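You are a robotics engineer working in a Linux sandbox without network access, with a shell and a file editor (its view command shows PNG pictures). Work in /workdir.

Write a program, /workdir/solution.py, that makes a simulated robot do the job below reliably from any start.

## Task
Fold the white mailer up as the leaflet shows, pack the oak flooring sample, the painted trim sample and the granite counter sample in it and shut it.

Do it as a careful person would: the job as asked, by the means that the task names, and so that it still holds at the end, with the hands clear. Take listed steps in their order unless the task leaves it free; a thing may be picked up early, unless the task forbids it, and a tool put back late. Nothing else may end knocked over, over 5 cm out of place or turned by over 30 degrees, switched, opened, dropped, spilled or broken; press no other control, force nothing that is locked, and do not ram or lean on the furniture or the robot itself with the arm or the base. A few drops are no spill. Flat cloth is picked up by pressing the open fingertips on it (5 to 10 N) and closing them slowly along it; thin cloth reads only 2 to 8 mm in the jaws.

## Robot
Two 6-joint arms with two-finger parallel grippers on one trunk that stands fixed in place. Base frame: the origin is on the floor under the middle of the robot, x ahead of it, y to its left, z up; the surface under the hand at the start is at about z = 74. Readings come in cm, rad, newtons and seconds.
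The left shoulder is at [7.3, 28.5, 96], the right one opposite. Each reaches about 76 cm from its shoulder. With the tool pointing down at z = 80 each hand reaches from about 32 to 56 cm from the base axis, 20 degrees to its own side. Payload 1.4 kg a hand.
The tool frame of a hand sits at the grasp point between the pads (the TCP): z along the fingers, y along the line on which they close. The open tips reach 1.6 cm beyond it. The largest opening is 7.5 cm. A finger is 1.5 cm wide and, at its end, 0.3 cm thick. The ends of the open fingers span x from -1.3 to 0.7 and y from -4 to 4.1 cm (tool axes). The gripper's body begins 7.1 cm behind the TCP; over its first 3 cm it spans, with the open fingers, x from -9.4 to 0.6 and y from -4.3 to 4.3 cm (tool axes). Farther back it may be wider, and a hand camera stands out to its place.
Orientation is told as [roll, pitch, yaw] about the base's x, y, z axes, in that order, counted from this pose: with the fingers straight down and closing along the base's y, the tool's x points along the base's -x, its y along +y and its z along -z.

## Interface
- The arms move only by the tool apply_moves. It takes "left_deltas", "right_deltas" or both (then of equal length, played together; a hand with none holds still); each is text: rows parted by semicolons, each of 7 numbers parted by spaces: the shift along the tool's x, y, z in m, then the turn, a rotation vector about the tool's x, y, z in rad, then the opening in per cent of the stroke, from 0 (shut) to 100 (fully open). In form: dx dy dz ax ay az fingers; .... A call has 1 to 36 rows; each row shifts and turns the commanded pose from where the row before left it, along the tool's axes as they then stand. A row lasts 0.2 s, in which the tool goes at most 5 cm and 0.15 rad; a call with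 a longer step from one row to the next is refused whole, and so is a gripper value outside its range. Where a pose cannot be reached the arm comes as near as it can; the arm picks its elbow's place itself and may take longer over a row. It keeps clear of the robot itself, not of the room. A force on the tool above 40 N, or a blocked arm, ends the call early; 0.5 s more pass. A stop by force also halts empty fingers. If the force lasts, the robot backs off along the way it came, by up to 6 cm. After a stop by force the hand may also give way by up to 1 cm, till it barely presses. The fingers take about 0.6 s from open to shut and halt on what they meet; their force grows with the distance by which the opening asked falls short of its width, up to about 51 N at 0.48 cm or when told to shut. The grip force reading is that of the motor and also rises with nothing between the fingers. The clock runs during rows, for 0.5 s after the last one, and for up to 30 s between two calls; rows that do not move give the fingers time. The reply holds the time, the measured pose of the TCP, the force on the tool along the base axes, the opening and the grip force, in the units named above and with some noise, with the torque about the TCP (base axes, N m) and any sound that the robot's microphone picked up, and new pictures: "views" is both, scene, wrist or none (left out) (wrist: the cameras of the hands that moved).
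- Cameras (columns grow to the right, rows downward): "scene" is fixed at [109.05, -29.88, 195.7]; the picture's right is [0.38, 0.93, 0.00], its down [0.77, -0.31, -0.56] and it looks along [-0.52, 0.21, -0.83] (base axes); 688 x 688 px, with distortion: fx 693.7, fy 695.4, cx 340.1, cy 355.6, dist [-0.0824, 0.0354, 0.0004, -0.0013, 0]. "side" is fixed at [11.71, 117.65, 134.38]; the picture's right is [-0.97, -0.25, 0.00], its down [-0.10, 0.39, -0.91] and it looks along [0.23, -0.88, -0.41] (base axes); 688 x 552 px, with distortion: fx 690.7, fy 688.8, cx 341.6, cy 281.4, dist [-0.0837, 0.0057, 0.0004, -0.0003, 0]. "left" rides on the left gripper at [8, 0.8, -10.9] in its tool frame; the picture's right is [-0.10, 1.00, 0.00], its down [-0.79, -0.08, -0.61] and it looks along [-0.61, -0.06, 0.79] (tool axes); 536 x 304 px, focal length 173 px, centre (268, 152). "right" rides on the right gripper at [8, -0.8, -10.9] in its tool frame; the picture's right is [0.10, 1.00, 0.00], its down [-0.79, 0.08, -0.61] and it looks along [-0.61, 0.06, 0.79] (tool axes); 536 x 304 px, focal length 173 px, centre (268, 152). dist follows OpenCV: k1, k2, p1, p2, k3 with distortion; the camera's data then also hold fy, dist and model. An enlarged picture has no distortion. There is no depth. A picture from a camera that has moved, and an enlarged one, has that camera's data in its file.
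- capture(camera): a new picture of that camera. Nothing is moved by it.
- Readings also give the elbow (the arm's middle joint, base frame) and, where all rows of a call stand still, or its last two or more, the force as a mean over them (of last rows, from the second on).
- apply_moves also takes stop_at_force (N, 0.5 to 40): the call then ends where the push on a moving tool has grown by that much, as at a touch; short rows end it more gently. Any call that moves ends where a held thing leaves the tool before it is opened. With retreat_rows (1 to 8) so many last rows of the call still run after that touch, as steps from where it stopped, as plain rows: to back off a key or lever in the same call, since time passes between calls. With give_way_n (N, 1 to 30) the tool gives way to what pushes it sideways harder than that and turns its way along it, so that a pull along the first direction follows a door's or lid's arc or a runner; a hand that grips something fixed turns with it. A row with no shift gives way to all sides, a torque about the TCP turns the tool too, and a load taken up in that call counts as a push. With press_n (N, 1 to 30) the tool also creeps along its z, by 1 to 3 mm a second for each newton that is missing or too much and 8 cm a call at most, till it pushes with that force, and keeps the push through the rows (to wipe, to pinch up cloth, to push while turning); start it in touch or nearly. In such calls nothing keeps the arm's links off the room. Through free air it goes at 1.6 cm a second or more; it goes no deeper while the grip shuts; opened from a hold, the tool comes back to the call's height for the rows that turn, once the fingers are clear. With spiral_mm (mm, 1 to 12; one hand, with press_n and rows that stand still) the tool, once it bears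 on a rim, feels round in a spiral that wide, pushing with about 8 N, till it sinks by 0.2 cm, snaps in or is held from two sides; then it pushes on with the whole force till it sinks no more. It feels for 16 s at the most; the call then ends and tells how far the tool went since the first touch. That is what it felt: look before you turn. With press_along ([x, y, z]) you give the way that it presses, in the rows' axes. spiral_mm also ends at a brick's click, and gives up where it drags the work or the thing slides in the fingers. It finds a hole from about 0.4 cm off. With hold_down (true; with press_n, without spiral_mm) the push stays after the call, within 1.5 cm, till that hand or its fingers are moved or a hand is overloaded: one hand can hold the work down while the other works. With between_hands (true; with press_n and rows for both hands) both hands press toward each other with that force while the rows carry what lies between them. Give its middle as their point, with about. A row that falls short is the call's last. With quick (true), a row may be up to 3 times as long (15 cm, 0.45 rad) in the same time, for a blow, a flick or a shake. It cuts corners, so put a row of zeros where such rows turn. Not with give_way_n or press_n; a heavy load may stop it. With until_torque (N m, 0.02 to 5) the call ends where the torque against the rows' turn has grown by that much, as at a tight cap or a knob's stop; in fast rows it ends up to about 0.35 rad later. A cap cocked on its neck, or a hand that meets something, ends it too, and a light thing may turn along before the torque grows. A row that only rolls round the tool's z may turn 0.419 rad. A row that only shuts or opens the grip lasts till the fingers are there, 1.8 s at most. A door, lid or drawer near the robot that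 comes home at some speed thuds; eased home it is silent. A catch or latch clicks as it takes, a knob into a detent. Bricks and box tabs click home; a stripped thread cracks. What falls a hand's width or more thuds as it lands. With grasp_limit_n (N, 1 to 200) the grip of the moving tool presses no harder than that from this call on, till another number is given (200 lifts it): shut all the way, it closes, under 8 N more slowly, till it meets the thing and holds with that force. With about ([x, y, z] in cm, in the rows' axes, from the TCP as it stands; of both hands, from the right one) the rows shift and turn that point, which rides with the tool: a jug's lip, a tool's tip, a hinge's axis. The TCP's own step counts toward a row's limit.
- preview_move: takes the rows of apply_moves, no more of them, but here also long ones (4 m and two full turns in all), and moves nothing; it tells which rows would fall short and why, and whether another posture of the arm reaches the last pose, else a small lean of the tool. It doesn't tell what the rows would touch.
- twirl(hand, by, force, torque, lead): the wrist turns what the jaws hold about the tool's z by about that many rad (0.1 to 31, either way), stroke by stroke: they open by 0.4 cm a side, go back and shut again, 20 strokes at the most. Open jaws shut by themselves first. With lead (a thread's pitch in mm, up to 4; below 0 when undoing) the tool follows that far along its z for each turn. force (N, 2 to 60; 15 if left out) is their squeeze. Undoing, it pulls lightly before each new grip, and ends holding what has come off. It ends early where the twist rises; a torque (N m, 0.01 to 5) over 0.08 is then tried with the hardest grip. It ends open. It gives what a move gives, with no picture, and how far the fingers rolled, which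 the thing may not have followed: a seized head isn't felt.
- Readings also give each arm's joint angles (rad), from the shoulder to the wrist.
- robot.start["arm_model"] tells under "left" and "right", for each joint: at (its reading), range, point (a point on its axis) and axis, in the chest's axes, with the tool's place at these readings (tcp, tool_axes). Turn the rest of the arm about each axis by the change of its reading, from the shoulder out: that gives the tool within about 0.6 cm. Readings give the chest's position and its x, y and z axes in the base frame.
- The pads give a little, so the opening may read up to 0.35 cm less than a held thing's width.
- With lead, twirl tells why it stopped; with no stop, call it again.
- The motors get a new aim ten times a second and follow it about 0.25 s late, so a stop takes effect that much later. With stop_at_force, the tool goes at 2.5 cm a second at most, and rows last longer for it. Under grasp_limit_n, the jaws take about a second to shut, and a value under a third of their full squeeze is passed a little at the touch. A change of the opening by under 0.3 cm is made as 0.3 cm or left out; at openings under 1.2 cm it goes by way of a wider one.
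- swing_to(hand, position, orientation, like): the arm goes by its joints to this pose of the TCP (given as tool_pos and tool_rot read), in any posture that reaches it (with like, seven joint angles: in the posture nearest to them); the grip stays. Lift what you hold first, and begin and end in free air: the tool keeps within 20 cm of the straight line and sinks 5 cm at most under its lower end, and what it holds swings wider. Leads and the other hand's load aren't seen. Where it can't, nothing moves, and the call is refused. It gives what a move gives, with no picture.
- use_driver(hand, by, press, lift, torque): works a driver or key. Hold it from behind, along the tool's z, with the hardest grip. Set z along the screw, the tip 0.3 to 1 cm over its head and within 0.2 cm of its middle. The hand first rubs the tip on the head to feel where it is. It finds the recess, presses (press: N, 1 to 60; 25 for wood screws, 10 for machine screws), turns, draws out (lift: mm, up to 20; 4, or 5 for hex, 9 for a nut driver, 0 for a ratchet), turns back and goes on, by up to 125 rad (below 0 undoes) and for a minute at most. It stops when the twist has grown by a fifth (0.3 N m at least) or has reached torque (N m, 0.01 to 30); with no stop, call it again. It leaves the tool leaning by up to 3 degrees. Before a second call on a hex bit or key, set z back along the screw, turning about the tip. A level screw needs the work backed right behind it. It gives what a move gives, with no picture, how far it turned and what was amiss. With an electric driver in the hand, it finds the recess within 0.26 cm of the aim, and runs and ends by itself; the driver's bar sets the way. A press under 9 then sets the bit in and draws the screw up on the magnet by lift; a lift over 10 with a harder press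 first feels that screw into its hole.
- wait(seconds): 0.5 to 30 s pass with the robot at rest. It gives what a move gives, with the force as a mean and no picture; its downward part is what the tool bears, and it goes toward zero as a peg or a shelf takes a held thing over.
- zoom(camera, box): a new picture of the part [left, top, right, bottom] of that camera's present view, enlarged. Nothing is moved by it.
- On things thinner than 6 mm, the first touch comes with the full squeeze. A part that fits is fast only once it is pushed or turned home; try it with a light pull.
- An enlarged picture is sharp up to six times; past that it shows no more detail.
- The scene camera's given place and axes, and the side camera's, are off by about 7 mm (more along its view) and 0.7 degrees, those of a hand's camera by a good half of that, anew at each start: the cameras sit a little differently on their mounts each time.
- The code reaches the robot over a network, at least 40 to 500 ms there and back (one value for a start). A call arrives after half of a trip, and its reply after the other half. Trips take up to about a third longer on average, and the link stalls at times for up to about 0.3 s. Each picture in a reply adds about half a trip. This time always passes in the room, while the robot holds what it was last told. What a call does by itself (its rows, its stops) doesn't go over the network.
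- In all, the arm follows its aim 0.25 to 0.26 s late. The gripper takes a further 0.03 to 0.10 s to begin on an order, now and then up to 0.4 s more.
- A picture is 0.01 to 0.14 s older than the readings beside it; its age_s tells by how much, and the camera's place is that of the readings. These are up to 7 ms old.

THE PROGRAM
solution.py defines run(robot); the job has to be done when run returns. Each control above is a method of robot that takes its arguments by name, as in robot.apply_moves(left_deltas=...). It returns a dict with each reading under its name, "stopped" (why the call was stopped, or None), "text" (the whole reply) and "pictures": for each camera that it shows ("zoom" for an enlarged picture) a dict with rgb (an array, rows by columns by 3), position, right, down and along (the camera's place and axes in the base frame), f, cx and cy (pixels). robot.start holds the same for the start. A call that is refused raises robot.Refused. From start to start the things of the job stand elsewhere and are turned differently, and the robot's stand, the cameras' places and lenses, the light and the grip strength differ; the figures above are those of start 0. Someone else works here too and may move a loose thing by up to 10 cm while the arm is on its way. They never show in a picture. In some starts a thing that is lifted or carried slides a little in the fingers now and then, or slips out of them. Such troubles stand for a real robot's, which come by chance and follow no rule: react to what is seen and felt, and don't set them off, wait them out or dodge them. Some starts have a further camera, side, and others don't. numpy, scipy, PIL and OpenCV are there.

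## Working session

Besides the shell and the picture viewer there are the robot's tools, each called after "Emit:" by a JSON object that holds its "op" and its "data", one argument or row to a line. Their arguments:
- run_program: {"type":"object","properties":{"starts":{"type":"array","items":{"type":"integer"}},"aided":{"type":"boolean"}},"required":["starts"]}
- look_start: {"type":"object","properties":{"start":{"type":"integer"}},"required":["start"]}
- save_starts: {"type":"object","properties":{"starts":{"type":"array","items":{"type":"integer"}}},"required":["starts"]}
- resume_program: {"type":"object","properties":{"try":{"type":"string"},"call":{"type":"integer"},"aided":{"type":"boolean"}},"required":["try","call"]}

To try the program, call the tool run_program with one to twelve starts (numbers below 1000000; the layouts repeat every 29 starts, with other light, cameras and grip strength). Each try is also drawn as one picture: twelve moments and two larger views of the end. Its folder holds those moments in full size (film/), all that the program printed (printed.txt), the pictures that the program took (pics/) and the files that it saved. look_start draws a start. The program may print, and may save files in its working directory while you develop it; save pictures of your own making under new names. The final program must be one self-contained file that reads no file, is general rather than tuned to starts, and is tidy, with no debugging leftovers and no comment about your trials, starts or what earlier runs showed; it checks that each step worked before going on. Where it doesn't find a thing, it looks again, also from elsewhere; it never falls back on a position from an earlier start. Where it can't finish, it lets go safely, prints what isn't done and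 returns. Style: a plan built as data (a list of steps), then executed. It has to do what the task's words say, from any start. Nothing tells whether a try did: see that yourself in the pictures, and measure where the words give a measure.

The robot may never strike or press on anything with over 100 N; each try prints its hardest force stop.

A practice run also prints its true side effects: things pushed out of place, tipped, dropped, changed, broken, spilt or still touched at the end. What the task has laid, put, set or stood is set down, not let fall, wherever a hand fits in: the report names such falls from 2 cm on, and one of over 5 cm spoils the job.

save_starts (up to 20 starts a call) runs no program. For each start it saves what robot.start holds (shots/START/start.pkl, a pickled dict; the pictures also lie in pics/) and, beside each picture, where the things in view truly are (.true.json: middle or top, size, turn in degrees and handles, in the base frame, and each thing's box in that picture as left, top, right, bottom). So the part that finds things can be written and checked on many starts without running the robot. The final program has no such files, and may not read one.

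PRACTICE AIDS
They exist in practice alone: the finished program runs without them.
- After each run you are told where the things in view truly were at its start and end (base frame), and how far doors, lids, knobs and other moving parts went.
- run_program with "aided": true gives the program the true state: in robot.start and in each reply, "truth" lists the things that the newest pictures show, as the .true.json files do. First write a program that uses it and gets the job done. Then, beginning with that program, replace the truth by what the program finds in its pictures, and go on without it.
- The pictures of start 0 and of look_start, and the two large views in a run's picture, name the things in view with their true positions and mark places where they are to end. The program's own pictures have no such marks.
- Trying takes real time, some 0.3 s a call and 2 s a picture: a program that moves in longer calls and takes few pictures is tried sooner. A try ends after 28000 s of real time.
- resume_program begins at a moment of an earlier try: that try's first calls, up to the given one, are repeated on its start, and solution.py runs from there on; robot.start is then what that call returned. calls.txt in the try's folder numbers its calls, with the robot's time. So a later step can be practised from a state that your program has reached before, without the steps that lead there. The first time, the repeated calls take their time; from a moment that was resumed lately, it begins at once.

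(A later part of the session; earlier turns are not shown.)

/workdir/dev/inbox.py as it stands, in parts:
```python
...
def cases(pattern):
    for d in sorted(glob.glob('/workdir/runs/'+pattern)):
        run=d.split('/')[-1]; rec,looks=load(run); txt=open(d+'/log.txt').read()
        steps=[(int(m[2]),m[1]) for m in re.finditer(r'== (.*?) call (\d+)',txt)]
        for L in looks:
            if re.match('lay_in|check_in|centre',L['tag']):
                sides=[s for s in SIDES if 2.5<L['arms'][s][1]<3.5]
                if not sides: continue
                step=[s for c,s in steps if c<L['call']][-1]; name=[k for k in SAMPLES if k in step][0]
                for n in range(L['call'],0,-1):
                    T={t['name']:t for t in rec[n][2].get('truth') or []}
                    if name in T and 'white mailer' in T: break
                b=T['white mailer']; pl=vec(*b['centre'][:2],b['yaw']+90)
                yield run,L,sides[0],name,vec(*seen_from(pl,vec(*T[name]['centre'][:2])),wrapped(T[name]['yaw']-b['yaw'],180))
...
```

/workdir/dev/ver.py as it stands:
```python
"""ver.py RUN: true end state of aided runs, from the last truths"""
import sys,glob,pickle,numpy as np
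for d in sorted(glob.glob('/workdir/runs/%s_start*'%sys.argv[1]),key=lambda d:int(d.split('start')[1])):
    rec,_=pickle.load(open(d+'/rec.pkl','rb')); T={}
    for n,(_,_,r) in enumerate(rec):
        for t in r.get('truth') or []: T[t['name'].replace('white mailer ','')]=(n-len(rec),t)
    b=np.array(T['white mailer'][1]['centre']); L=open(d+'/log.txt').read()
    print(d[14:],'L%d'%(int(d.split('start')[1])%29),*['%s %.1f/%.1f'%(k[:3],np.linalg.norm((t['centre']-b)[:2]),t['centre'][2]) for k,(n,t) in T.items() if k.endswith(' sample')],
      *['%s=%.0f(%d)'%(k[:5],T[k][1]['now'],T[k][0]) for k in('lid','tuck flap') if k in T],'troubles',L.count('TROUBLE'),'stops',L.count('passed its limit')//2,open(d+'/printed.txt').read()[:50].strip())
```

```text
truly, parts that move: white mailer right wall top turns from 90 (shut) to 0 (open) degrees: 0 at the start, 0 to 91.2 on the way, 89.8 at the end; white mailer right outer wall turns from 90 (shut) to 0 (open) degrees: -0 at the start, -3.4 to 90.4 on the way, 89.6 at the end; white mailer right inner wall turns from 90 (shut) to 0 (open) degrees: 0 at the start, 0 to 129.4 on the way, 89.7 at the end; white mailer left outer wall turns from 90 (shut) to 0 (open) degrees: -0 at the start, -0 to 90.4 on the way, 89.6 at the end; white mailer right back ear turns from 90 (shut) to 0 (open) degrees: 0 at the start, 0 to 93.4 on the way, 89.5 at the end; white mailer left front ear turns from 90 (shut) to 0 (open) degrees: -0 at the start, -72.4 to 90 on the way, 89.5 at the end; white mailer front wall turns from 90 (shut) to 0 (open) degrees: 0 at the start, 0 to 159.5 on the way, 89.3 at the end; white mailer left wall top turns from 90 (shut) to 0 (open) degrees: 0 at the start, 0 to 90.4 on the way, 89 at the end
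The mailer is folded, packed and shut.

start 235: the program ran to its end; ended at 552 s after 425 calls; force stops 0; side effects: none; picture: runs/074_start235/film.png
truly, at the start (base frame, cm): white mailer middle [29.7, 3.5, 74.1], turned -92.0 degrees; oak flooring sample middle [41.1, 31.3, 74.8], turned -123.0 degrees; white mailer inside top [30.1, 3.4, 74.3], turned -92.0 degrees; painted trim sample middle [37.7, -40.0, 74.8], turned -87.0 degrees; granite counter sample middle [48.5, -20.7, 74.8], turned 174.0 degrees; white mailer right inner wall middle [28.8, -17.1, 74.1], turned to 0.0 degrees (shut 90.0, open 0.0); white mailer right wall top middle [29.0, -13.3, 74.1], turned to 0.0 degrees (shut 90.0, open 0.0); white mailer right outer wall middle [29.2, -9.4, 74.1], turned to -0.0 degrees (shut 90.0, open 0.0); white mailer right back ear middle [38.0, -8.3, 74.1], turned to 0.0 degrees (shut 90.0, open 0.0); white mailer left front ear middle [21.4, 15.2, 74.1], turned to -0.0 degrees (shut 90.0, open 0.0); white mailer front wall middle [20.8, 3.8, 74.1], turned to 0.0 degrees (shut 90.0, open 0.0); white mailer right lid wing middle [46.9, -8.1, 74.1], turned to 0.0 degrees (shut 90.0, open 0.0); white mailer left outer wall middle [30.2, 16.4, 74.1], turned to -0.0 degrees (shut 90.0, open 0.0); white mailer right front ear middle [20.4, -7.6, 74.1], turned to -0.0 degrees (shut 90.0, open 0.0); white mailer left wall top middle [30.4, 20.2, 74.1], turned to 0.0 degrees (shut 90.0, open 0.0); white mailer left back ear middle [39.0, 14.5, 74.1], turned to 0.0 degrees (shut 90.0, open 0.0)
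truly, at the end (base frame, cm): white mailer middle [38.2, 0.3, 74.1], turned -92.0 degrees; oak flooring sample middle [39.1, 0.0, 75.1], turned 88.0 degrees; white mailer inside top [38.6, 0.3, 74.3], turned -92.0 degrees; painted trim sample middle [38.7, -0.1, 76.7], turned 89.0 degrees; granite counter sample middle [38.9, 0.5, 78.3], turned -92.0 degrees; white mailer right wall top middle [38.0, -8.7, 81.3], turned to 90.1 degrees (shut 90.0, open 0.0); white mailer left wall top middle [38.5, 9.3, 81.3], turned to 85.7 degrees (shut 90.0, open 0.0); white mailer left front ear middle [35.4, 9.4, 77.6], turned to 89.5 degrees (shut 90.0, open 0.0); white mailer right front ear middle [35.0, -8.6, 77.6], turned to 89.5 degrees (shut 90.0, open 0.0); white mailer right outer wall middle [38.0, -9.0, 77.7], turned to 89.6 degrees (shut 90.0, open 0.0); white mailer left outer wall middle [38.5, 9.7, 77.7], turned to 89.6 degrees (shut 90.0, open 0.0); white mailer right inner wall middle [38.0, -8.3, 77.8], turned to 89.3 degrees (shut 90.0, open 0.0); white mailer left inner wall middle [38.5, 9.0, 77.8], turned to 93.7 degrees (shut 90.0, open 0.0); white mailer right lid wing middle [38.2, -7.7, 78.4], turned to 94.1 degrees (shut 90.0, open 0.0); white mailer left lid wing middle [38.6, 8.3, 78.4], turned to 93.8 degrees (shut 90.0, open 0.0); white mailer right back ear middle [40.9, -8.8, 77.5], turned to 89.5 degrees (shut 90.0, open 0.0)
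truly, parts that move: white mailer right inner wall turns from 90 (shut) to 0 (open) degrees: 0 at the start, 0 to 105.4 on the way, 89.3 at the end; white mailer right wall top turns from 90 (shut) to 0 (open) degrees: 0 at the start, 0 to 99.1 on the way, 90.1 at the end; white mailer right outer wall turns from 90 (shut) to 0 (open) degrees: -0 at the start, -0.3 to 90.3 on the way, 89.6 at the end; white mailer right back ear turns from 90 (shut) to 0 (open) degrees: 0 at the start, 0 to 92.5 on the way, 89.5 at the end; white mailer left front ear turns from 90 (shut) to 0 (open) degrees: -0 at the start, -72.9 to 90 on the way, 89.5 at the end; white mailer front wall turns from 90 (shut) to 0 (open) degrees: 0 at the start, 0 to 159.7 on the way, 89.3 at the end; white mailer right lid wing turns from 90 (shut) to 0 (open) degrees: 0 at the start, -1.4 to 172 on the way, 94.1 at the end; white mailer left outer wall turns from 90 (shut) to 0 (open) degrees: -0 at the start, -0 to 90.4 on the way, 89.6 at the end
The mailer is folded, packed and shut.

start 236: the program ran to its end; ended at 552 s after 400 calls; force stops 0; side effects: none; picture: runs/074_start236/film.png
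truly, at the start (base frame, cm): white mailer middle [31.4, -7.4, 74.1], turned -97.0 degrees; oak flooring sample middle [32.7, 26.5, 74.8], turned -154.0 degrees; white mailer inside top [31.8, -7.4, 74.3], turned -97.0 degrees; painted trim sample middle [50.1, -46.2, 74.8], turned -136.0 degrees; granite counter sample middle [27.5, -42.5, 74.8], turned 122.0 degrees; white mailer front wall middle [22.5, -6.3, 74.1], turned to 0.0 degrees (shut 90.0, open 0.0); white mailer left front ear middle [24.0, 5.0, 74.1], turned to -0.0 degrees (shut 90.0, open 0.0); white mailer left outer wall middle [32.9, 5.4, 74.1], turned to -0.0 degrees (shut 90.0, open 0.0); white mailer right inner wall middle [28.9, -27.9, 74.1], turned to 0.0 degrees (shut 90.0, open 0.0); white mailer left wall top middle [33.4, 9.3, 74.1], turned to 0.0 degrees (shut 90.0, open 0.0); white mailer back wall middle [40.3, -8.5, 74.1], turned to -0.0 degrees (shut 90.0, open 0.0); white mailer right wall top middle [29.4, -24.1, 74.1], turned to 0.0 degrees (shut 90.0, open 0.0); white mailer right front ear middle [21.3, -17.7, 74.1], turned to -0.0 degrees (shut 90.0, open 0.0); white mailer left back ear middle [41.5, 2.9, 74.1], turned to 0.0 degrees (shut 90.0, open 0.0); white mailer left inner wall middle [33.9, 13.1, 74.1], turned to 0.0 degrees (shut 90.0, open 0.0); white mailer right outer wall middle [29.9, -20.2, 74.1], turned to -0.0 degrees (shut 90.0, open 0.0)
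truly, at the end (base frame, cm): white mailer middle [37.5, -3.4, 74.1], turned -90.0 degrees; oak flooring sample middle [38.2, -2.7, 75.1], turned 88.0 degrees; white mailer inside top [37.9, -3.4, 74.3], turned -90.0 degrees; painted trim sample middle [37.8, -4.2, 76.7], turned -89.0 degrees; granite counter sample middle [37.6, -3.8, 78.3], turned -90.0 degrees; white mailer right wall top middle [37.4, -12.4, 81.3], turned to 88.5 degrees (shut 90.0, open 0.0); white mailer right front ear middle [34.4, -12.4, 77.6], turned to 89.5 degrees (shut 90.0, open 0.0); white mailer left wall top middle [37.5, 5.6, 81.3], turned to 89.2 degrees (shut 90.0, open 0.0); white mailer left front ear middle [34.5, 5.6, 77.6], turned to 89.5 degrees (shut 90.0, open 0.0); white mailer right outer wall middle [37.4, -12.7, 77.7], turned to 89.6 degrees (shut 90.0, open 0.0); white mailer right inner wall middle [37.4, -12.0, 77.8], turned to 91.0 degrees (shut 90.0, open 0.0); white mailer left outer wall middle [37.5, 6.0, 77.7], turned to 89.6 degrees (shut 90.0, open 0.0); white mailer right lid wing middle [37.6, -11.5, 78.4], turned to 92.2 degrees (shut 90.0, open 0.0); white mailer left inner wall middle [37.5, 5.2, 77.8], turned to 90.2 degrees (shut 90.0, open 0.0); white mailer right back ear middle [40.4, -12.4, 77.5], turned to 89.5 degrees (shut 90.0, open 0.0); white mailer left lid wing middle [37.7, 4.7, 78.4], turned to 92.3 degrees (shut 90.0, open 0.0)
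truly, parts that move: white mailer front wall turns from 90 (shut) to 0 (open) degrees: 0 at the start, 0 to 160.4 on the way, 89.3 at the end; white mailer left front ear turns from 90 (shut) to 0 (open) degrees: -0 at the start, -75.3 to 90 on the way, 89.5 at the end; white mailer left outer wall turns from 90 (shut) to 0 (open) degrees: -0 at the start, -0 to 90.4 on the way, 89.6 at the end; white mailer right inner wall turns from 90 (shut) to 0 (open) degrees: 0 at the start, 0 to 133.1 on the way, 91 at the end; white mailer left wall top turns from 90 (shut) to 0 (open) degrees: 0 at the start, 0 to 90.5 on the way, 89.2 at the end; white mailer back wall turns from 90 (shut) to 0 (open) degrees: -0 at the start, -0 to 91.1 on the way, 91 at the end; white mailer right wall top turns from 90 (shut) to 0 (open) degrees: 0 at the start, 0 to 89.9 on the way, 88.5 at the end; white mailer right front ear turns from 90 (shut) to 0 (open) degrees: -0 at the start, -75.3 to 90 on the way, 89.5 at the end
The mailer is folded, packed and shut.

start 237: the program ran to its end; ended at 543 s after 369 calls; force stops 0; side effects: none; picture: runs/074_start237/film.png
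truly, at the start (base frame, cm): white mailer middle [41.1, -4.9, 74.1], turned -109.0 degrees; oak flooring sample middle [59.5, 29.6, 74.8], turned 101.0 degrees; white mailer inside top [41.5, -5.0, 74.3], turned -109.0 degrees; painted trim sample middle [56.8, -31.6, 74.8], turned 44.0 degrees; granite counter sample middle [40.5, -33.6, 74.8], turned 28.0 degrees; white mailer left front ear middle [36.5, 8.7, 74.1], turned to -0.0 degrees (shut 90.0, open 0.0); white mailer front wall middle [32.7, -2.0, 74.1], turned to -0.0 degrees (shut 90.0, open 0.0); white mailer left outer wall middle [45.4, 7.3, 74.1], turned to -0.0 degrees (shut 90.0, open 0.0); white mailer left wall top middle [46.6, 10.9, 74.1], turned to 0.0 degrees (shut 90.0, open 0.0); white mailer right front ear middle [29.1, -12.8, 74.1], turned to -0.0 degrees (shut 90.0, open 0.0); white mailer left inner wall middle [47.9, 14.6, 74.1], turned to 0.0 degrees (shut 90.0, open 0.0); white mailer right outer wall middle [36.9, -17.1, 74.1], turned to -0.0 degrees (shut 90.0, open 0.0); white mailer left back ear middle [53.2, 3.0, 74.1], turned to 0.0 degrees (shut 90.0, open 0.0); white mailer back wall middle [49.6, -7.9, 74.1], turned to -0.0 degrees (shut 90.0, open 0.0); white mailer right inner wall middle [34.4, -24.4, 74.1], turned to 0.0 degrees (shut 90.0, open 0.0); white mailer right wall top middle [35.6, -20.8, 74.1], turned to 0.0 degrees (shut 90.0, open 0.0)
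truly, at the end (base frame, cm): white mailer middle [39.9, -0.5, 74.1], turned -97.0 degrees; oak flooring sample middle [40.7, -0.2, 75.1], turned 84.0 degrees; white mailer inside top [40.3, -0.5, 74.3], turned -97.0 degrees; painted trim sample middle [40.3, -0.1, 76.7], turned 84.0 degrees; granite counter sample middle [40.1, -0.4, 78.3], turned 84.0 degrees; white mailer right wall top middle [38.8, -9.4, 81.3], turned to 89.3 degrees (shut 90.0, open 0.0); white mailer right front ear middle [35.8, -9.1, 77.6], turned to 89.5 degrees (shut 90.0, open 0.0); white mailer left wall top middle [40.9, 8.5, 81.3], turned to 89.5 degrees (shut 90.0, open 0.0); white mailer right outer wall middle [38.8, -9.8, 77.7], turned to 89.6 degrees (shut 90.0, open 0.0); white mailer left front ear middle [37.9, 8.8, 77.6], turned to 89.5 degrees (shut 90.0, open 0.0); white mailer right inner wall middle [38.9, -9.0, 77.8], turned to 90.1 degrees (shut 90.0, open 0.0); white mailer right lid wing middle [39.1, -8.5, 78.4], turned to 93.1 degrees (shut 90.0, open 0.0); white mailer left outer wall middle [41.0, 8.8, 77.7], turned to 89.6 degrees (shut 90.0, open 0.0); white mailer right back ear middle [41.7, -9.8, 77.5], turned to 89.5 degrees (shut 90.0, open 0.0); white mailer left inner wall middle [40.9, 8.1, 77.8], turned to 90.0 degrees (shut 90.0, open 0.0); white mailer left lid wing middle [41.0, 7.6, 78.4], turned to 90.9 degrees (shut 90.0, open 0.0)
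truly, parts that move: white mailer left front ear turns from 90 (shut) to 0 (open) degrees: -0 at the start, -69.9 to 90 on the way, 89.5 at the end; white mailer front wall turns from 90 (shut) to 0 (open) degrees: -0 at the start, -0 to 158.8 on the way, 89.3 at the end; white mailer left outer wall turns from 90 (shut) to 0 (open) degrees: -0 at the start, -0 to 90.3 on the way, 89.6 at the end; white mailer left wall top turns from 90 (shut) to 0 (open) degrees: 0 at the start, 0 to 99.1 on the way, 89.5 at the end; white mailer right front ear turns from 90 (shut) to 0 (open) degrees: -0 at the start, -69.9 to 90 on the way, 89.5 at the end; white mailer left inner wall turns from 90 (shut) to 0 (open) degrees: 0 at the start, 0 to 110.5 on the way, 90 at the end; white mailer right outer wall turns from 90 (shut) to 0 (open) degrees: -0 at the start, -3.5 to 90.4 on the way, 89.6 at the end; white mailer left back ear turns from 90 (shut) to 0 (open) degrees: 0 at the start, 0 to 90.8 on the way, 89.5 at the end
The mailer is folded, packed and shut.

start 238: the program ran to its end; ended at 563 s after 381 calls; force stops 0; side effects: none; picture: runs/074_start238/film.png
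truly, at the start (base frame, cm): white mailer middle [46.6, -1.5, 74.1], turned -125.0 degrees; oak flooring sample middle [53.6, 33.5, 74.8], turned -72.0 degrees; white mailer inside top [46.9, -1.7, 74.3], turned -125.0 degrees; painted trim sample middle [53.8, -38.3, 74.8], turned 93.0 degrees; granite counter sample middle [33.0, -34.3, 74.8], turned -163.0 degrees; white mailer right inner wall middle [34.9, -18.4, 74.1], turned to 0.0 degrees (shut 90.0, open 0.0); white mailer right wall top middle [37.0, -15.3, 74.1], turned to 0.0 degrees (shut 90.0, open 0.0); white mailer front wall middle [39.3, 3.6, 74.1], turned to 0.0 degrees (shut 90.0, open 0.0); white mailer right outer wall middle [39.3, -12.1, 74.1], turned to -0.0 degrees (shut 90.0, open 0.0); white mailer left front ear middle [45.9, 12.9, 74.1], turned to -0.0 degrees (shut 90.0, open 0.0); white mailer right back ear middle [47.4, -15.9, 74.1], turned to 0.0 degrees (shut 90.0, open 0.0); white mailer right front ear middle [32.9, -5.8, 74.1], turned to -0.0 degrees (shut 90.0, open 0.0); white mailer right lid wing middle [55.0, -20.5, 74.1], turned to 0.0 degrees (shut 90.0, open 0.0); white mailer left outer wall middle [54.0, 9.1, 74.1], turned to -0.0 degrees (shut 90.0, open 0.0); white mailer left wall top middle [56.2, 12.3, 74.1], turned to 0.0 degrees (shut 90.0, open 0.0); white mailer back wall middle [54.0, -6.6, 74.1], turned to -0.0 degrees (shut 90.0, open 0.0)
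truly, at the end (base frame, cm): white mailer middle [36.8, -0.5, 74.1], turned -88.0 degrees; oak flooring sample middle [37.9, 0.0, 75.1], turned -92.0 degrees; white mailer inside top [37.2, -0.5, 74.3], turned -88.0 degrees; painted trim sample middle [37.2, -0.5, 76.7], turned -90.0 degrees; granite counter sample middle [37.2, -0.4, 78.3], turned -90.0 degrees; white mailer left wall top middle [36.5, 8.5, 81.3], turned to 86.3 degrees (shut 90.0, open 0.0); white mailer right wall top middle [37.1, -9.5, 81.3], turned to 90.2 degrees (shut 90.0, open 0.0); white mailer left front ear middle [33.5, 8.4, 77.6], turned to 89.5 degrees (shut 90.0, open 0.0); white mailer right front ear middle [34.1, -9.6, 77.6], turned to 89.5 degrees (shut 90.0, open 0.0); white mailer left outer wall middle [36.5, 8.8, 77.7], turned to 89.6 degrees (shut 90.0, open 0.0); white mailer right outer wall middle [37.1, -9.8, 77.7], turned to 89.6 degrees (shut 90.0, open 0.0); white mailer left inner wall middle [36.5, 8.1, 77.8], turned to 93.1 degrees (shut 90.0, open 0.0); white mailer left lid wing middle [36.8, 7.7, 78.4], turned to 90.1 degrees (shut 90.0, open 0.0); white mailer right inner wall middle [37.1, -9.1, 77.8], turned to 89.2 degrees (shut 90.0, open 0.0); white mailer left back ear middle [39.5, 8.6, 77.5], turned to 89.5 degrees (shut 90.0, open 0.0); white mailer right lid wing middle [37.3, -8.5, 78.4], turned to 93.1 degrees (shut 90.0, open 0.0)
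truly, parts that move: white mailer right inner wall turns from 90 (shut) to 0 (open) degrees: 0 at the start, 0 to 106.9 on the way, 89.2 at the end; white mailer right wall top turns from 90 (shut) to 0 (open) degrees: 0 at the start, 0 to 99.2 on the way, 90.2 at the end; white mailer front wall turns from 90 (shut) to 0 (open) degrees: 0 at the start, 0 to 159.8 on the way, 89.3 at the end; white mailer right outer wall turns from 90 (shut) to 0 (open) degrees: -0 at the start, -1.4 to 90.3 on the way, 89.6 at the end; white mailer left front ear turns from 90 (shut) to 0 (open) degrees: -0 at the start, -73.2 to 90 on the way, 89.5 at the end; white mailer right back ear turns from 90 (shut) to 0 (open) degrees: 0 at the start, 0 to 92.6 on the way, 89.5 at the end; white mailer right front ear turns from 90 (shut) to 0 (open) degrees: -0 at the start, -73.2 to 90 on the way, 89.5 at the end; white mailer right lid wing turns from 90 (shut) to 0 (open) degrees: 0 at the start, -1.3 to 172 on the way, 93.1 at the end
The mailer is folded, packed and shut.

start 239: the program ran to its end; ended at 583 s after 401 calls; force stops 1, the hardest at 40 N; side effects: none; picture: runs/074_start239/film.png
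truly, at the start (base frame, cm): white mailer middle [36.2, -7.3, 74.1], turned -95.0 degrees; oak flooring sample middle [52.5, 18.7, 74.8], turned -169.0 degrees; white mailer inside top [36.6, -7.4, 74.3], turned -95.0 degrees; painted trim sample middle [49.7, -33.7, 74.8], turned -134.0 degrees; granite counter sample middle [33.1, -37.6, 74.8], turned 133.0 degrees; white mailer right inner wall middle [34.3, -27.9, 74.1], turned to 0.0 degrees (shut 90.0, open 0.0); white mailer left front ear middle [28.5, 4.8, 74.1], turned to -0.0 degrees (shut 90.0, open 0.0); white mailer right wall top middle [34.6, -24.0, 74.1], turned to 0.0 degrees (shut 90.0, open 0.0); white mailer front wall middle [27.3, -6.5, 74.1], turned to 0.0 degrees (shut 90.0, open 0.0); white mailer right outer wall middle [35.0, -20.2, 74.1], turned to -0.0 degrees (shut 90.0, open 0.0); white mailer left outer wall middle [37.4, 5.5, 74.1], turned to -0.0 degrees (shut 90.0, open 0.0); white mailer right front ear middle [26.4, -17.8, 74.1], turned to -0.0 degrees (shut 90.0, open 0.0); white mailer left wall top middle [37.8, 9.4, 74.1], turned to 0.0 degrees (shut 90.0, open 0.0); white mailer right back ear middle [43.9, -19.5, 74.1], turned to 0.0 degrees (shut 90.0, open 0.0); white mailer left inner wall middle [38.2, 13.2, 74.1], turned to 0.0 degrees (shut 90.0, open 0.0); white mailer left back ear middle [46.1, 3.2, 74.1], turned to 0.0 degrees (shut 90.0, open 0.0)
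truly, at the end (base frame, cm): white mailer middle [37.9, -1.5, 74.1], turned -100.0 degrees; oak flooring sample middle [38.9, -1.4, 75.1], turned 83.0 degrees; white mailer inside top [38.3, -1.6, 74.3], turned -100.0 degrees; painted trim sample middle [38.5, -1.5, 76.7], turned -98.0 degrees; granite counter sample middle [38.7, -1.2, 78.3], turned -99.0 degrees; white mailer right wall top middle [36.3, -10.4, 81.3], turned to 89.2 degrees (shut 90.0, open 0.0); white mailer left front ear middle [36.5, 7.9, 77.6], turned to 89.5 degrees (shut 90.0, open 0.0); white mailer left wall top middle [39.5, 7.4, 81.3], turned to 90.2 degrees (shut 90.0, open 0.0); white mailer right outer wall middle [36.3, -10.7, 77.7], turned to 89.6 degrees (shut 90.0, open 0.0); white mailer right front ear middle [33.3, -9.8, 77.6], turned to 89.5 degrees (shut 90.0, open 0.0); white mailer right inner wall middle [36.4, -10.0, 77.8], turned to 90.2 degrees (shut 90.0, open 0.0); white mailer left outer wall middle [39.5, 7.7, 77.7], turned to 89.6 degrees (shut 90.0, open 0.0); white mailer right lid wing middle [36.7, -9.4, 78.4], turned to 93.7 degrees (shut 90.0, open 0.0); white mailer right back ear middle [39.2, -10.9, 77.5], turned to 89.5 degrees (shut 90.0, open 0.0); white mailer left inner wall middle [39.4, 7.0, 77.8], turned to 89.2 degrees (shut 90.0, open 0.0); white mailer left lid wing middle [39.5, 6.5, 78.4], turned to 90.4 degrees (shut 90.0, open 0.0)
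truly, parts that move: white mailer right inner wall turns from 90 (shut) to 0 (open) degrees: 0 at the start, 0 to 122.7 on the way, 90.2 at the end; white mailer left front ear turns from 90 (shut) to 0 (open) degrees: -0 at the start, -31.5 to 90 on the way, 89.5 at the end; white mailer right wall top turns from 90 (shut) to 0 (open) degrees: 0 at the start, 0 to 90.6 on the way, 89.2 at the end; white mailer front wall turns from 90 (shut) to 0 (open) degrees: 0 at the start, 0 to 148.1 on the way, 89.3 at the end; white mailer right outer wall turns from 90 (shut) to 0 (open) degrees: -0 at the start, -3.2 to 90.4 on the way, 89.6 at the end; white mailer left outer wall turns from 90 (shut) to 0 (open) degrees: -0 at the start, -0 to 90.3 on the way, 89.6 at the end; white mailer right front ear turns from 90 (shut) to 0 (open) degrees: -0 at the start, -31.5 to 90 on the way, 89.5 at the end; white mailer left wall top turns from 90 (shut) to 0 (open) degrees: 0 at the start, 0 to 99.3 on the way, 90.2 at the end
The mailer is folded, packed and shut.

start 240: the program ran to its end; ended at 542 s after 389 calls; force stops 0; side effects: none; picture: runs/074_start240/film.png
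truly, at the start (base frame, cm): white mailer middle [27.7, 2.4, 74.1], turned -118.0 degrees; oak flooring sample middle [26.4, 42.6, 74.8], turned 142.0 degrees; white mailer inside top [28.1, 2.2, 74.3], turned -118.0 degrees; painted trim sample middle [42.1, -40.4, 74.8], turned -79.0 degrees; granite counter sample middle [26.7, -29.1, 74.8], turned 31.0 degrees; white mailer right lid wing middle [38.2, -15.5, 74.1], turned to 0.0 degrees (shut 90.0, open 0.0); white mailer right back ear middle [30.1, -11.8, 74.1], turned to 0.0 degrees (shut 90.0, open 0.0); white mailer lid middle [43.4, -6.0, 74.1], turned to -0.0 degrees (shut 90.0, open 0.0); white mailer tuck flap middle [50.8, -10.0, 74.1], turned to -0.0 degrees (shut 90.0, open 0.0); white mailer back wall middle [35.6, -1.9, 74.1], turned to -0.0 degrees (shut 90.0, open 0.0); white mailer front wall middle [19.9, 6.6, 74.1], turned to 0.0 degrees (shut 90.0, open 0.0); white mailer left front ear middle [25.3, 16.6, 74.1], turned to -0.0 degrees (shut 90.0, open 0.0); white mailer left outer wall middle [33.8, 13.7, 74.1], turned to -0.0 degrees (shut 90.0, open 0.0); white mailer right wall top middle [19.8, -12.5, 74.1], turned to 0.0 degrees (shut 90.0, open 0.0); white mailer right outer wall middle [21.7, -9.0, 74.1], turned to -0.0 degrees (shut 90.0, open 0.0); white mailer right inner wall middle [18.0, -15.8, 74.1], turned to 0.0 degrees (shut 90.0, open 0.0)
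truly, at the end (base frame, cm): white mailer middle [39.0, -0.2, 74.1], turned -95.0 degrees; oak flooring sample middle [40.0, 0.0, 75.1], turned 85.0 degrees; white mailer inside top [39.4, -0.2, 74.3], turned -95.0 degrees; painted trim sample middle [39.5, 0.3, 76.7], turned 85.0 degrees; granite counter sample middle [39.4, -0.6, 78.3], turned 84.0 degrees; white mailer right wall top middle [38.3, -9.2, 81.2], turned to 90.6 degrees (shut 90.0, open 0.0); white mailer left wall top middle [39.8, 8.8, 81.3], turned to 89.6 degrees (shut 90.0, open 0.0); white mailer left front ear middle [36.8, 9.0, 77.6], turned to 89.5 degrees (shut 90.0, open 0.0); white mailer right front ear middle [35.2, -8.9, 77.6], turned to 89.5 degrees (shut 90.0, open 0.0); white mailer right outer wall middle [38.2, -9.5, 77.7], turned to 89.6 degrees (shut 90.0, open 0.0); white mailer left outer wall middle [39.8, 9.1, 77.7], turned to 89.6 degrees (shut 90.0, open 0.0); white mailer right inner wall middle [38.3, -8.8, 77.8], turned to 88.9 degrees (shut 90.0, open 0.0); white mailer left inner wall middle [39.7, 8.4, 77.8], turned to 89.9 degrees (shut 90.0, open 0.0); white mailer right lid wing middle [38.5, -8.2, 78.4], turned to 93.5 degrees (shut 90.0, open 0.0); white mailer left lid wing middle [39.9, 7.9, 78.4], turned to 91.6 degrees (shut 90.0, open 0.0); white mailer right back ear middle [41.2, -9.4, 77.5], turned to 89.5 degrees (shut 90.0, open 0.0)
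truly, parts that move: white mailer right lid wing turns from 90 (shut) to 0 (open) degrees: 0 at the start, -1.2 to 172 on the way, 93.5 at the end; white mailer right back ear turns from 90 (shut) to 0 (open) degrees: 0 at the start, 0 to 92.4 on the way, 89.5 at the end; white mailer lid turns from 90 (shut) to 0 (open) degrees: -0 at the start, -3 to 91.5 on the way, 91.5 at the end; white mailer tuck flap turns from 90 (shut) to 0 (open) degrees: -0 at the start, -0.5 to 128.3 on the way, 88.1 at the end; white mailer back wall turns from 90 (shut) to 0 (open) degrees: -0 at the start, -0.2 to 91.1 on the way, 91 at the end; white mailer front wall turns from 90 (shut) to 0 (open) degrees: 0 at the start, 0 to 159.2 on the way, 89.3 at the end; white mailer left front ear turns from 90 (shut) to 0 (open) degrees: -0 at the start, -71.3 to 90.1 on the way, 89.5 at the end; white mailer left outer wall turns from 90 (shut) to 0 (open) degrees: -0 at the start, -0 to 90.4 on the way, 89.6 at the end
The mailer is folded, packed and shut.

start 241: the program ran to its end; ended at 573 s after 428 calls; force stops 0; side effects: none; picture: runs/074_start241/film.png
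truly, at the start (base frame, cm): white mailer middle [42.3, -3.1, 74.1], turned -82.0 degrees; oak flooring sample middle [51.7, 42.6, 74.8], turned 155.0 degrees; white mailer inside top [42.7, -3.1, 74.3], turned -82.0 degrees; painted trim sample middle [63.4, -22.9, 74.8], turned -78.0 degrees; granite counter sample middle [66.3, -35.2, 74.8], turned -69.0 degrees; white mailer left front ear middle [32.0, 7.0, 74.1], turned to -0.0 degrees (shut 90.0, open 0.0); white mailer left wall top middle [40.0, 13.5, 74.1], turned to 0.0 degrees (shut 90.0, open 0.0); white mailer left inner wall middle [39.5, 17.3, 74.1], turned to 0.0 degrees (shut 90.0, open 0.0); white mailer left outer wall middle [40.6, 9.7, 74.1], turned to -0.0 degrees (shut 90.0, open 0.0); white mailer front wall middle [33.4, -4.3, 74.1], turned to -0.0 degrees (shut 90.0, open 0.0); white mailer left back ear middle [49.5, 9.3, 74.1], turned to 0.0 degrees (shut 90.0, open 0.0); white mailer back wall middle [51.2, -1.9, 74.1], turned to -0.0 degrees (shut 90.0, open 0.0); white mailer left lid wing middle [58.4, 10.0, 74.1], turned to 0.0 degrees (shut 90.0, open 0.0); white mailer right front ear middle [35.1, -15.6, 74.1], turned to -0.0 degrees (shut 90.0, open 0.0); white mailer right inner wall middle [45.0, -23.6, 74.1], turned to 0.0 degrees (shut 90.0, open 0.0); white mailer right outer wall middle [44.0, -15.9, 74.1], turned to -0.0 degrees (shut 90.0, open 0.0)
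truly, at the end (base frame, cm): white mailer middle [38.2, 0.9, 74.1], turned -89.0 degrees; oak flooring sample middle [39.2, 0.9, 75.1], turned 91.0 degrees; white mailer inside top [38.6, 0.9, 74.3], turned -89.0 degrees; painted trim sample middle [38.7, 0.2, 76.7], turned 92.0 degrees; granite counter sample middle [38.3, 0.8, 78.3], turned 92.0 degrees; white mailer right wall top middle [38.4, -8.2, 81.3], turned to 89.5 degrees (shut 90.0, open 0.0); white mailer right front ear middle [35.3, -8.2, 77.6], turned to 89.5 degrees (shut 90.0, open 0.0); white mailer left wall top middle [38.1, 9.9, 81.3], turned to 88.6 degrees (shut 90.0, open 0.0); white mailer right outer wall middle [38.4, -8.5, 77.7], turned to 89.6 degrees (shut 90.0, open 0.0); white mailer left front ear middle [35.0, 9.8, 77.6], turned to 89.5 degrees (shut 90.0, open 0.0); white mailer right inner wall middle [38.3, -7.8, 77.8], turned to 89.9 degrees (shut 90.0, open 0.0); white mailer right lid wing middle [38.5, -7.1, 78.4], turned to 94.2 degrees (shut 90.0, open 0.0); white mailer left outer wall middle [38.1, 10.2, 77.7], turned to 89.6 degrees (shut 90.0, open 0.0); white mailer right back ear middle [41.3, -8.1, 77.5], turned to 89.5 degrees (shut 90.0, open 0.0); white mailer left inner wall middle [38.1, 9.5, 77.8], turned to 90.9 degrees (shut 90.0, open 0.0); white mailer left lid wing middle [38.3, 8.9, 78.4], turned to 92.9 degrees (shut 90.0, open 0.0)
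truly, parts that move: white mailer left front ear turns from 90 (shut) to 0 (open) degrees: -0 at the start, -71.2 to 90.4 on the way, 89.5 at the end; white mailer left wall top turns from 90 (shut) to 0 (open) degrees: 0 at the start, 0 to 89.9 on the way, 88.6 at the end; white mailer left inner wall turns from 90 (shut) to 0 (open) degrees: 0 at the start, 0 to 131.3 on the way, 90.9 at the end; white mailer left outer wall turns from 90 (shut) to 0 (open) degrees: -0 at the start, -0 to 90.4 on the way, 89.6 at the end; white mailer front wall turns from 90 (shut) to 0 (open) degrees: -0 at the start, -0 to 159.2 on the way, 89.3 at the end; white mailer left back ear turns from 90 (shut) to 0 (open) degrees: 0 at the start, 0 to 92 on the way, 89.5 at the end; white mailer back wall turns from 90 (shut) to 0 (open) degrees: -0 at the start, -0.1 to 91.1 on the way, 91 at the end; white mailer left lid wing turns from 90 (shut) to 0 (open) degrees: 0 at the start, -1 to 172 on the way, 92.9 at the end
The mailer is folded, packed and shut.

start 242: the program ran to its end; ended at 713 s after 472 calls; force stops 0; side effects: none; picture: runs/074_start242/film.png
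truly, at the start (base frame, cm): white mailer middle [38.4, -13.7, 74.1], turned -88.0 degrees; oak flooring sample middle [52.5, 15.6, 74.8], turned -79.0 degrees; white mailer inside top [38.8, -13.7, 74.3], turned -88.0 degrees; painted trim sample middle [54.6, -34.8, 74.8], turned -42.0 degrees; granite counter sample middle [47.5, -46.1, 74.8], turned 2.0 degrees; white mailer left front ear middle [29.3, -2.6, 74.1], turned to -0.0 degrees (shut 90.0, open 0.0); white mailer right front ear middle [30.0, -25.3, 74.1], turned to -0.0 degrees (shut 90.0, open 0.0); white mailer left wall top middle [37.9, 3.1, 74.1], turned to 0.0 degrees (shut 90.0, open 0.0); white mailer left outer wall middle [38.0, -0.8, 74.1], turned to -0.0 degrees (shut 90.0, open 0.0); white mailer left inner wall middle [37.8, 6.9, 74.1], turned to 0.0 degrees (shut 90.0, open 0.0); white mailer right wall top middle [38.9, -30.5, 74.1], turned to 0.0 degrees (shut 90.0, open 0.0); white mailer right outer wall middle [38.8, -26.6, 74.1], turned to -0.0 degrees (shut 90.0, open 0.0); white mailer right inner wall middle [39.0, -34.3, 74.1], turned to 0.0 degrees (shut 90.0, open 0.0); white mailer front wall middle [29.5, -14.0, 74.1], turned to 0.0 degrees (shut 90.0, open 0.0); white mailer left back ear middle [46.9, -2.0, 74.1], turned to 0.0 degrees (shut 90.0, open 0.0); white mailer right back ear middle [47.6, -24.8, 74.1], turned to 0.0 degrees (shut 90.0, open 0.0)
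truly, at the end (base frame, cm): white mailer middle [38.3, 1.1, 74.1], turned -92.0 degrees; oak flooring sample middle [39.2, 1.6, 75.1], turned 87.0 degrees; white mailer inside top [38.7, 1.1, 74.3], turned -92.0 degrees; painted trim sample middle [38.8, 1.6, 76.7], turned 87.0 degrees; granite counter sample middle [38.6, 1.0, 78.3], turned 86.0 degrees; white mailer left wall top middle [38.6, 10.2, 81.3], turned to 89.0 degrees (shut 90.0, open 0.0); white mailer right wall top middle [37.9, -7.9, 81.3], turned to 89.3 degrees (shut 90.0, open 0.0); white mailer left front ear middle [35.6, 10.3, 77.6], turned to 89.5 degrees (shut 90.0, open 0.0); white mailer right front ear middle [34.9, -7.8, 77.6], turned to 89.5 degrees (shut 90.0, open 0.0); white mailer left outer wall middle [38.6, 10.5, 77.7], turned to 89.6 degrees (shut 90.0, open 0.0); white mailer right outer wall middle [37.9, -8.2, 77.7], turned to 89.6 degrees (shut 90.0, open 0.0); white mailer left inner wall middle [38.6, 9.8, 77.8], turned to 90.4 degrees (shut 90.0, open 0.0); white mailer right inner wall middle [38.0, -7.5, 77.8], turned to 90.2 degrees (shut 90.0, open 0.0); white mailer left lid wing middle [38.8, 9.1, 78.4], turned to 93.8 degrees (shut 90.0, open 0.0); white mailer right lid wing middle [38.2, -6.9, 78.4], turned to 93.0 degrees (shut 90.0, open 0.0); white mailer right back ear middle [40.9, -8.0, 77.5], turned to 89.5 degrees (shut 90.0, open 0.0)
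truly, parts that move: white mailer left front ear turns from 90 (shut) to 0 (open) degrees: -0 at the start, -71.3 to 90 on the way, 89.5 at the end; white mailer right front ear turns from 90 (shut) to 0 (open) degrees: -0 at the start, -71.3 to 90 on the way, 89.5 at the end; white mailer left wall top turns from 90 (shut) to 0 (open) degrees: 0 at the start, 0 to 99.3 on the way, 89 at the end; white mailer left outer wall turns from 90 (shut) to 0 (open) degrees: -0 at the start, -0 to 90.3 on the way, 89.6 at the end; white mailer left inner wall turns from 90 (shut) to 0 (open) degrees: 0 at the start, 0 to 110.5 on the way, 90.4 at the end; white mailer right wall top turns from 90 (shut) to 0 (open) degrees: 0 at the start, 0 to 99.1 on the way, 89.3 at the end; white mailer right outer wall turns from 90 (shut) to 0 (open) degrees: -0 at the start, -3.3 to 90.3 on the way, 89.6 at the end; white mailer right inner wall turns from 90 (shut) to 0 (open) degrees: 0 at the start, 0 to 107.1 on the way, 90.2 at the end
The mailer is folded, packed and shut.

start 243: the program ran to its end; ended at 622 s after 379 calls; force stops 0; side effects: none; picture: runs/074_start243/film.png
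truly, at the start (base frame, cm): white mailer middle [42.4, -3.4, 74.1], turned -101.0 degrees; oak flooring sample middle [57.6, 37.0, 74.8], turned -24.0 degrees; white mailer inside top [42.8, -3.5, 74.3], turned -101.0 degrees; painted trim sample middle [72.6, -24.2, 74.8], turned 117.0 degrees; granite counter sample middle [46.4, -35.6, 74.8], turned -72.0 degrees; white mailer left front ear middle [36.0, 9.4, 74.1], turned to -0.0 degrees (shut 90.0, open 0.0); white mailer right inner wall middle [38.4, -23.7, 74.1], turned to 0.0 degrees (shut 90.0, open 0.0); white mailer right wall top middle [39.1, -19.9, 74.1], turned to 0.0 degrees (shut 90.0, open 0.0); white mailer right outer wall middle [39.9, -16.1, 74.1], turned to -0.0 degrees (shut 90.0, open 0.0); white mailer right front ear middle [31.5, -12.9, 74.1], turned to -0.0 degrees (shut 90.0, open 0.0); white mailer front wall middle [33.6, -1.7, 74.1], turned to -0.0 degrees (shut 90.0, open 0.0); white mailer left outer wall middle [44.9, 9.2, 74.1], turned to -0.0 degrees (shut 90.0, open 0.0); white mailer left wall top middle [45.6, 13.0, 74.1], turned to 0.0 degrees (shut 90.0, open 0.0); white mailer left inner wall middle [46.4, 16.8, 74.1], turned to 0.0 degrees (shut 90.0, open 0.0); white mailer right back ear middle [48.8, -16.3, 74.1], turned to 0.0 degrees (shut 90.0, open 0.0); white mailer left back ear middle [53.2, 6.0, 74.1], turned to 0.0 degrees (shut 90.0, open 0.0)
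truly, at the end (base frame, cm): white mailer middle [38.1, 1.0, 74.1], turned -96.0 degrees; oak flooring sample middle [39.1, 1.1, 75.1], turned -94.0 degrees; white mailer inside top [38.5, 1.0, 74.3], turned -96.0 degrees; painted trim sample middle [38.6, 1.3, 76.7], turned -95.0 degrees; granite counter sample middle [38.9, 1.6, 78.3], turned 86.0 degrees; white mailer right wall top middle [37.2, -8.0, 81.3], turned to 89.8 degrees (shut 90.0, open 0.0); white mailer left wall top middle [38.9, 10.0, 81.2], turned to 91.1 degrees (shut 90.0, open 0.0); white mailer left front ear middle [35.9, 10.3, 77.6], turned to 89.5 degrees (shut 90.0, open 0.0); white mailer right front ear middle [34.2, -7.6, 77.6], turned to 89.5 degrees (shut 90.0, open 0.0); white mailer right outer wall middle [37.2, -8.3, 77.7], turned to 89.6 degrees (shut 90.0, open 0.0); white mailer right inner wall middle [37.2, -7.6, 77.8], turned to 89.7 degrees (shut 90.0, open 0.0); white mailer left outer wall middle [39.0, 10.3, 77.7], turned to 89.6 degrees (shut 90.0, open 0.0); white mailer right lid wing middle [37.5, -6.9, 78.4], turned to 94.5 degrees (shut 90.0, open 0.0); white mailer right back ear middle [40.1, -8.2, 77.5], turned to 89.5 degrees (shut 90.0, open 0.0); white mailer left inner wall middle [38.9, 9.6, 77.7], turned to 88.3 degrees (shut 90.0, open 0.0); white mailer left lid wing middle [39.0, 9.2, 78.4], turned to 89.2 degrees (shut 90.0, open 0.0)
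truly, parts that move: white mailer left front ear turns from 90 (shut) to 0 (open) degrees: -0 at the start, -74.1 to 90 on the way, 89.5 at the end; white mailer right inner wall turns from 90 (shut) to 0 (open) degrees: 0 at the start, 0 to 108.9 on the way, 89.7 at the end; white mailer right wall top turns from 90 (shut) to 0 (open) degrees: 0 at the start, 0 to 99 on the way, 89.8 at the end; white mailer right outer wall turns from 90 (shut) to 0 (open) degrees: -0 at the start, -0.6 to 90.3 on the way, 89.6 at the end; white mailer right front ear turns from 90 (shut) to 0 (open) degrees: -0 at the start, -74.1 to 90 on the way, 89.5 at the end; white mailer front wall turns from 90 (shut) to 0 (open) degrees: -0 at the start, -0 to 160 on the way, 89.3 at the end; white mailer left outer wall turns from 90 (shut) to 0 (open) degrees: -0 at the start, -0 to 90.3 on the way, 89.6 at the end; white mailer left wall top turns from 90 (shut) to 0 (open) degrees: 0 at the start, 0 to 99.4 on the way, 91.1 at the end
The mailer is folded, packed and shut.
```

```bash
cd /workdir/dev; python3 ver.py 074 | cut -c1-140; grep -hE "in box" /workdir/runs/074_*/log.txt | awk '{print $3,$4,$5}' | sort | uniq -c; grep -E "TROUBLE|     call|LOST|tilt [1-9]|FORCED|Traceback" /workdir/runs/074_start*/log.txt | grep -v "in reach" | sed 's/.workdir.runs.074_start//; s/.log.txt//' | cut -c1-210
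```

```text
074_start232 L0 oak 0.7/75.1 pai 0.6/76.7 gra 0.5/78.3 lid=91(-5) tuck =88(-5) troubles 1 stops 0 The mailer is folded, packed and shut.
074_start233 L1 oak 1.0/75.1 pai 0.6/76.7 gra 0.6/78.3 lid=92(-5) tuck =88(-5) troubles 0 stops 0 The mailer is folded, packed and shut.
074_start234 L2 oak 1.3/75.1 pai 0.9/76.7 gra 0.8/78.3 lid=91(-5) tuck =88(-5) troubles 2 stops 0 The mailer is folded, packed and shut.
074_start235 L3 oak 0.9/75.1 pai 0.6/76.7 gra 0.7/78.3 lid=92(-5) tuck =88(-5) troubles 1 stops 0 The mailer is folded, packed and shut.
074_start236 L4 oak 1.0/75.1 pai 0.9/76.7 gra 0.4/78.3 lid=92(-5) tuck =88(-5) troubles 1 stops 0 The mailer is folded, packed and shut.
074_start237 L5 oak 0.9/75.1 pai 0.6/76.7 gra 0.2/78.3 lid=92(-5) tuck =88(-5) troubles 0 stops 0 The mailer is folded, packed and shut.
074_start238 L6 oak 1.2/75.1 pai 0.4/76.7 gra 0.4/78.3 lid=92(-5) tuck =88(-5) troubles 0 stops 0 The mailer is folded, packed and shut.
074_start239 L7 oak 1.0/75.1 pai 0.6/76.7 gra 0.9/78.3 lid=92(-5) tuck =88(-5) troubles 1 stops 1 The mailer is folded, packed and shut.
074_start240 L8 oak 1.0/75.1 pai 0.7/76.7 gra 0.6/78.3 lid=92(-5) tuck =88(-5) troubles 0 stops 0 The mailer is folded, packed and shut.
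074_start241 L9 oak 1.0/75.1 pai 0.9/76.7 gra 0.1/78.3 lid=92(-5) tuck =88(-5) troubles 1 stops 0 The mailer is folded, packed and shut.
074_start242 L10 oak 1.0/75.1 pai 0.7/76.7 gra 0.3/78.3 lid=92(-5) tuck =88(-5) troubles 2 stops 0 The mailer is folded, packed and shut.
074_start243 L11 oak 1.0/75.1 pai 0.6/76.7 gra 1.0/78.3 lid=92(-5) tuck =88(-5) troubles 0 stops 0 The mailer is folded, packed and shut.
      1 grani False true
     11 grani True true
     12 oak f True
     12 paint True true
232:     call 194 heard: click, click
232:     call 217 right hand would fall short: row 4 (row 4: the arm would meet the robot's body; short by 0.9 cm and 0.035 rad; no clear posture reaches the last pose from here; it does with the tool turned by
232:     call 221 heard: click, click
232:  TROUBLE the granite counter sample does not show in the box @ pack>lay_in call 295 | l tip [-10.5  37.   16.5] gap 7.50 F [-0.4  0.9  0.3] | r tip [ 0.4 20.2 10.4] gap 2.96 F [-1.8 -0.5 -2.1]
232:     call 398 stopped in row 5 (left hand): the held thing left the tool; the commanded pose is now the measured one
233:     call 217 heard: click, click
233:     call 246 heard: click, click
233:     call 396 stopped in row 5 (left hand): the held thing left the tool; the commanded pose is now the measured one
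233:     call 401 stopped in row 3 (left hand): the held thing left the tool; the commanded pose is now the measured one
234:     call 202 heard: click, click
234:     call 228 heard: click, click
234:     FORCED unseen
234:  TROUBLE the oak flooring sample does not show in the box @ pack>lay_in call 261 | l tip [ 0.6 20.1 10.3] gap 2.98 F [ 1.8 -1.5 -0.2] | r tip [-11.3  36.9  16.6] gap 7.49 F [0.2 0.6 0.3]
234:     call 299 stopped in row 6 (right hand): the held thing left the tool; the commanded pose is now the measured one
234:  TROUBLE stopped in row 6 (right hand): the held thing left the tool; the commanded pose is now the measured one @ pack>bring_to_box>convey>move>move call 299 | l tip [-11.2  36.9  15.9] gap 7.37 F [ 0.3 -
234:     call 418 stopped in row 2 (left hand): the held thing left the tool; the commanded pose is now the measured one
235:     call 224 heard: click, click
235:     call 249 heard: click, click
235:     FORCED unseen
235:  TROUBLE the oak flooring sample does not show in the box @ pack>lay_in call 282 | l tip [ 0.5 20.2 10.2] gap 2.98 F [ 2.  -0.8 -0.1] | r tip [-11.1  37.   16.3] gap 7.49 F [ 0.8  0.5 -0.8]
235:     call 414 stopped in row 4 (left hand): the held thing left the tool; the commanded pose is now the measured one
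236:  TROUBLE the front wall stays down @ stand_front_wall>crease_front_wall call 94 | l tip [ 4.7 38.2 16.7] gap 7.50 F [ 1.3 -0.8 -0.2] | r tip [ 1.1 22.5  7.8] gap 3.01 F [-2.   0.8 -0.8]
236:     call 213 heard: click, click
236:     call 243 heard: click, click
236:     call 384 stopped in row 5 (left hand): the held thing left the tool; the commanded pose is now the measured one
236:     call 389 stopped in row 4 (left hand): the held thing left the tool; the commanded pose is now the measured one
237:     call 179 stopped in row 2 (left hand): the held thing left the tool; the commanded pose is now the measured one
237:     call 182 heard: click, click
237:     call 207 heard: click, click
237:     call 353 stopped in row 5 (left hand): the held thing left the tool; the commanded pose is now the measured one
237:     call 358 stopped in row 4 (left hand): the held thing left the tool; the commanded pose is now the measured one
238:     call 190 heard: click, click
238:     call 215 heard: click, click
238:     call 370 stopped in row 5 (left hand): the held thing left the tool; the commanded pose is now the measured one
239:     call 182 stopped in row 1 (left hand): the force on the tool passed its limit at 40 N (the readings are from after the stop); the commanded pose is now the measured one
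239:  TROUBLE stopped in row 1 (left hand): the force on the tool passed its limit at 40 N (the readings are from after the stop); the commanded pose is now the measured one @ lock_side>seat_side>move>move call
239:     call 212 heard: click, click
239:     call 241 heard: click, click
239:     call 390 stopped in row 4 (left hand): the held thing left the tool; the commanded pose is now the measured one
240:     call 201 heard: click, click
240:     call 226 heard: click, click
240:     call 373 stopped in row 5 (left hand): the held thing left the tool; the commanded pose is now the measured one
240:     call 378 stopped in row 4 (left hand): the held thing left the tool; the commanded pose is now the measured one
241:     call 210 heard: click, click
241:     call 232 stopped in row 4 (right hand): the held thing left the tool; the commanded pose is now the measured one
241:     call 236 heard: click, click
241:     FORCED unseen
241:  TROUBLE the oak flooring sample does not show in the box @ pack>lay_in call 269 | l tip [ 0.6 20.  10.4] gap 2.97 F [ 2.  -0.3 -0.3] | r tip [-10.   38.   16.9] gap 7.50 F [ 0.7 -0.7 -0.1]
241:     call 417 stopped in row 4 (left hand): the held thing left the tool; the commanded pose is now the measured one
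242:     call 198 heard: click, click
242:     call 231 heard: click, click
242:     FORCED unseen
242:  TROUBLE the oak flooring sample does not show in the box @ pack>lay_in call 265 | l tip [ 0.5 19.9 10.3] gap 2.97 F [ 1.8 -0.7 -1.5] | r tip [-10.2  37.   16.8] gap 7.48 F [ 0.6 -0.9 -0.2]
242:  TROUBLE a wing stands out too far @ fold_wings>square_wings call 398 | l tip [-1.1 17.1 21.1] gap 6.05 F [-3.5 -2.7 -0.9] | r tip [-0.8 17.  20.8] gap 6.05 F [-3.1  1.1 -0.2]
242:     call 457 stopped in row 5 (left hand): the held thing left the tool; the commanded pose is now the measured one
243:     call 194 heard: click, click
243:     call 223 heard: click, click
243:     call 368 stopped in row 4 (left hand): the held thing left the tool; the commanded pose is now the measured one
```

```bash
cd /workdir/dev; sed -i "s/2.5<L\['arms'\]\[s\]\[1\]<3.5/2.5<L['arms'][s][1]<3.5/" inbox.py; python3 inbox.py '074_*'; grep -A22 "== pack the painted trim sample call" /workdir/runs/074_start234/log.txt | cut -c1-260 | head -40
```

```text
== pack the painted trim sample call 292 t496
  L59 c297 t505 find_sample<approach q0.84 [38.4 -4.8 -0.2] d [ 0.8 -0.1 -0.2]
     find paint [ 56.2 -35.2 -61.7] d [ 0.9 -0.7 -1.7]
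     call 299 stopped in row 6 (right hand): the held thing left the tool; the commanded pose is now the measured one
  TROUBLE stopped in row 6 (right hand): the held thing left the tool; the commanded pose is now the measured one @ pack>bring_to_box>convey>move>move call 299 | l tip [-11.2  36.9  15.9] gap 7.37 F [ 0.3 -0.1 -0.1] | r tip [11.9 30.3  2.4] gap 0.00 F [-0.8  0
     call 300 every row is in reach
     call 302 every row is in reach
  L60 c306 t519 back_off q0.79 [38.5 -4.9 -0.1] d [ 0.9 -0.2 -0.1]
== pack the painted trim sample attempt 1 call 306 t519
  L61 c311 t528 find_sample<approach q0.83 [38.5 -4.8 -0.1] d [ 0.9 -0.1 -0.1]
     find paint [ 54.5 -35.2 -62.5] d [ 1.1 -0.8 -3.5]
  L62 c316 t542 bring_to_box<pack q0.83 [38.5 -4.9  0. ] d [ 0.9 -0.2  0. ]
  L63 c325 t556 lay_in<pack q0.84 [38.7 -4.9  0.4] d [ 0.9 -0.3  0.4]
     in box paint True true [ 0.7 -0.8] z 76.7 tilt 0
== pack the granite counter sample call 326 t560
  L64 c331 t567 find_sample<approach q0.79 [38.7 -4.8 -0.1] d [ 0.9 -0.2 -0.1] lwt=74(89)
     find grani [ 47.5 -44.4  58.8] d [ 0.6 -0.4 -0.2]
  L65 c336 t576 bring_to_box<pack q0.84 [38.7 -4.8 -0.1] d [ 0.9 -0.2 -0.1]
  L66 c345 t590 lay_in<pack q0.85 [38.6 -4.9  0.3] d [ 0.8 -0.3  0.3]
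     in box grani True true [ 0.7 -0.3] z 78.3 tilt 0
== fold the tuck call 346 t594
  L67 c350 t599 reach<hold_lid q0.86 [38.8 -4.8 -0.3] d [ 1.  -0.2 -0.3]
  L68 c354 t605 hold_lid<fold_tuck q0.88 [38.7 -5.   0.5] d [ 1.  -0.4 -0.5]
```

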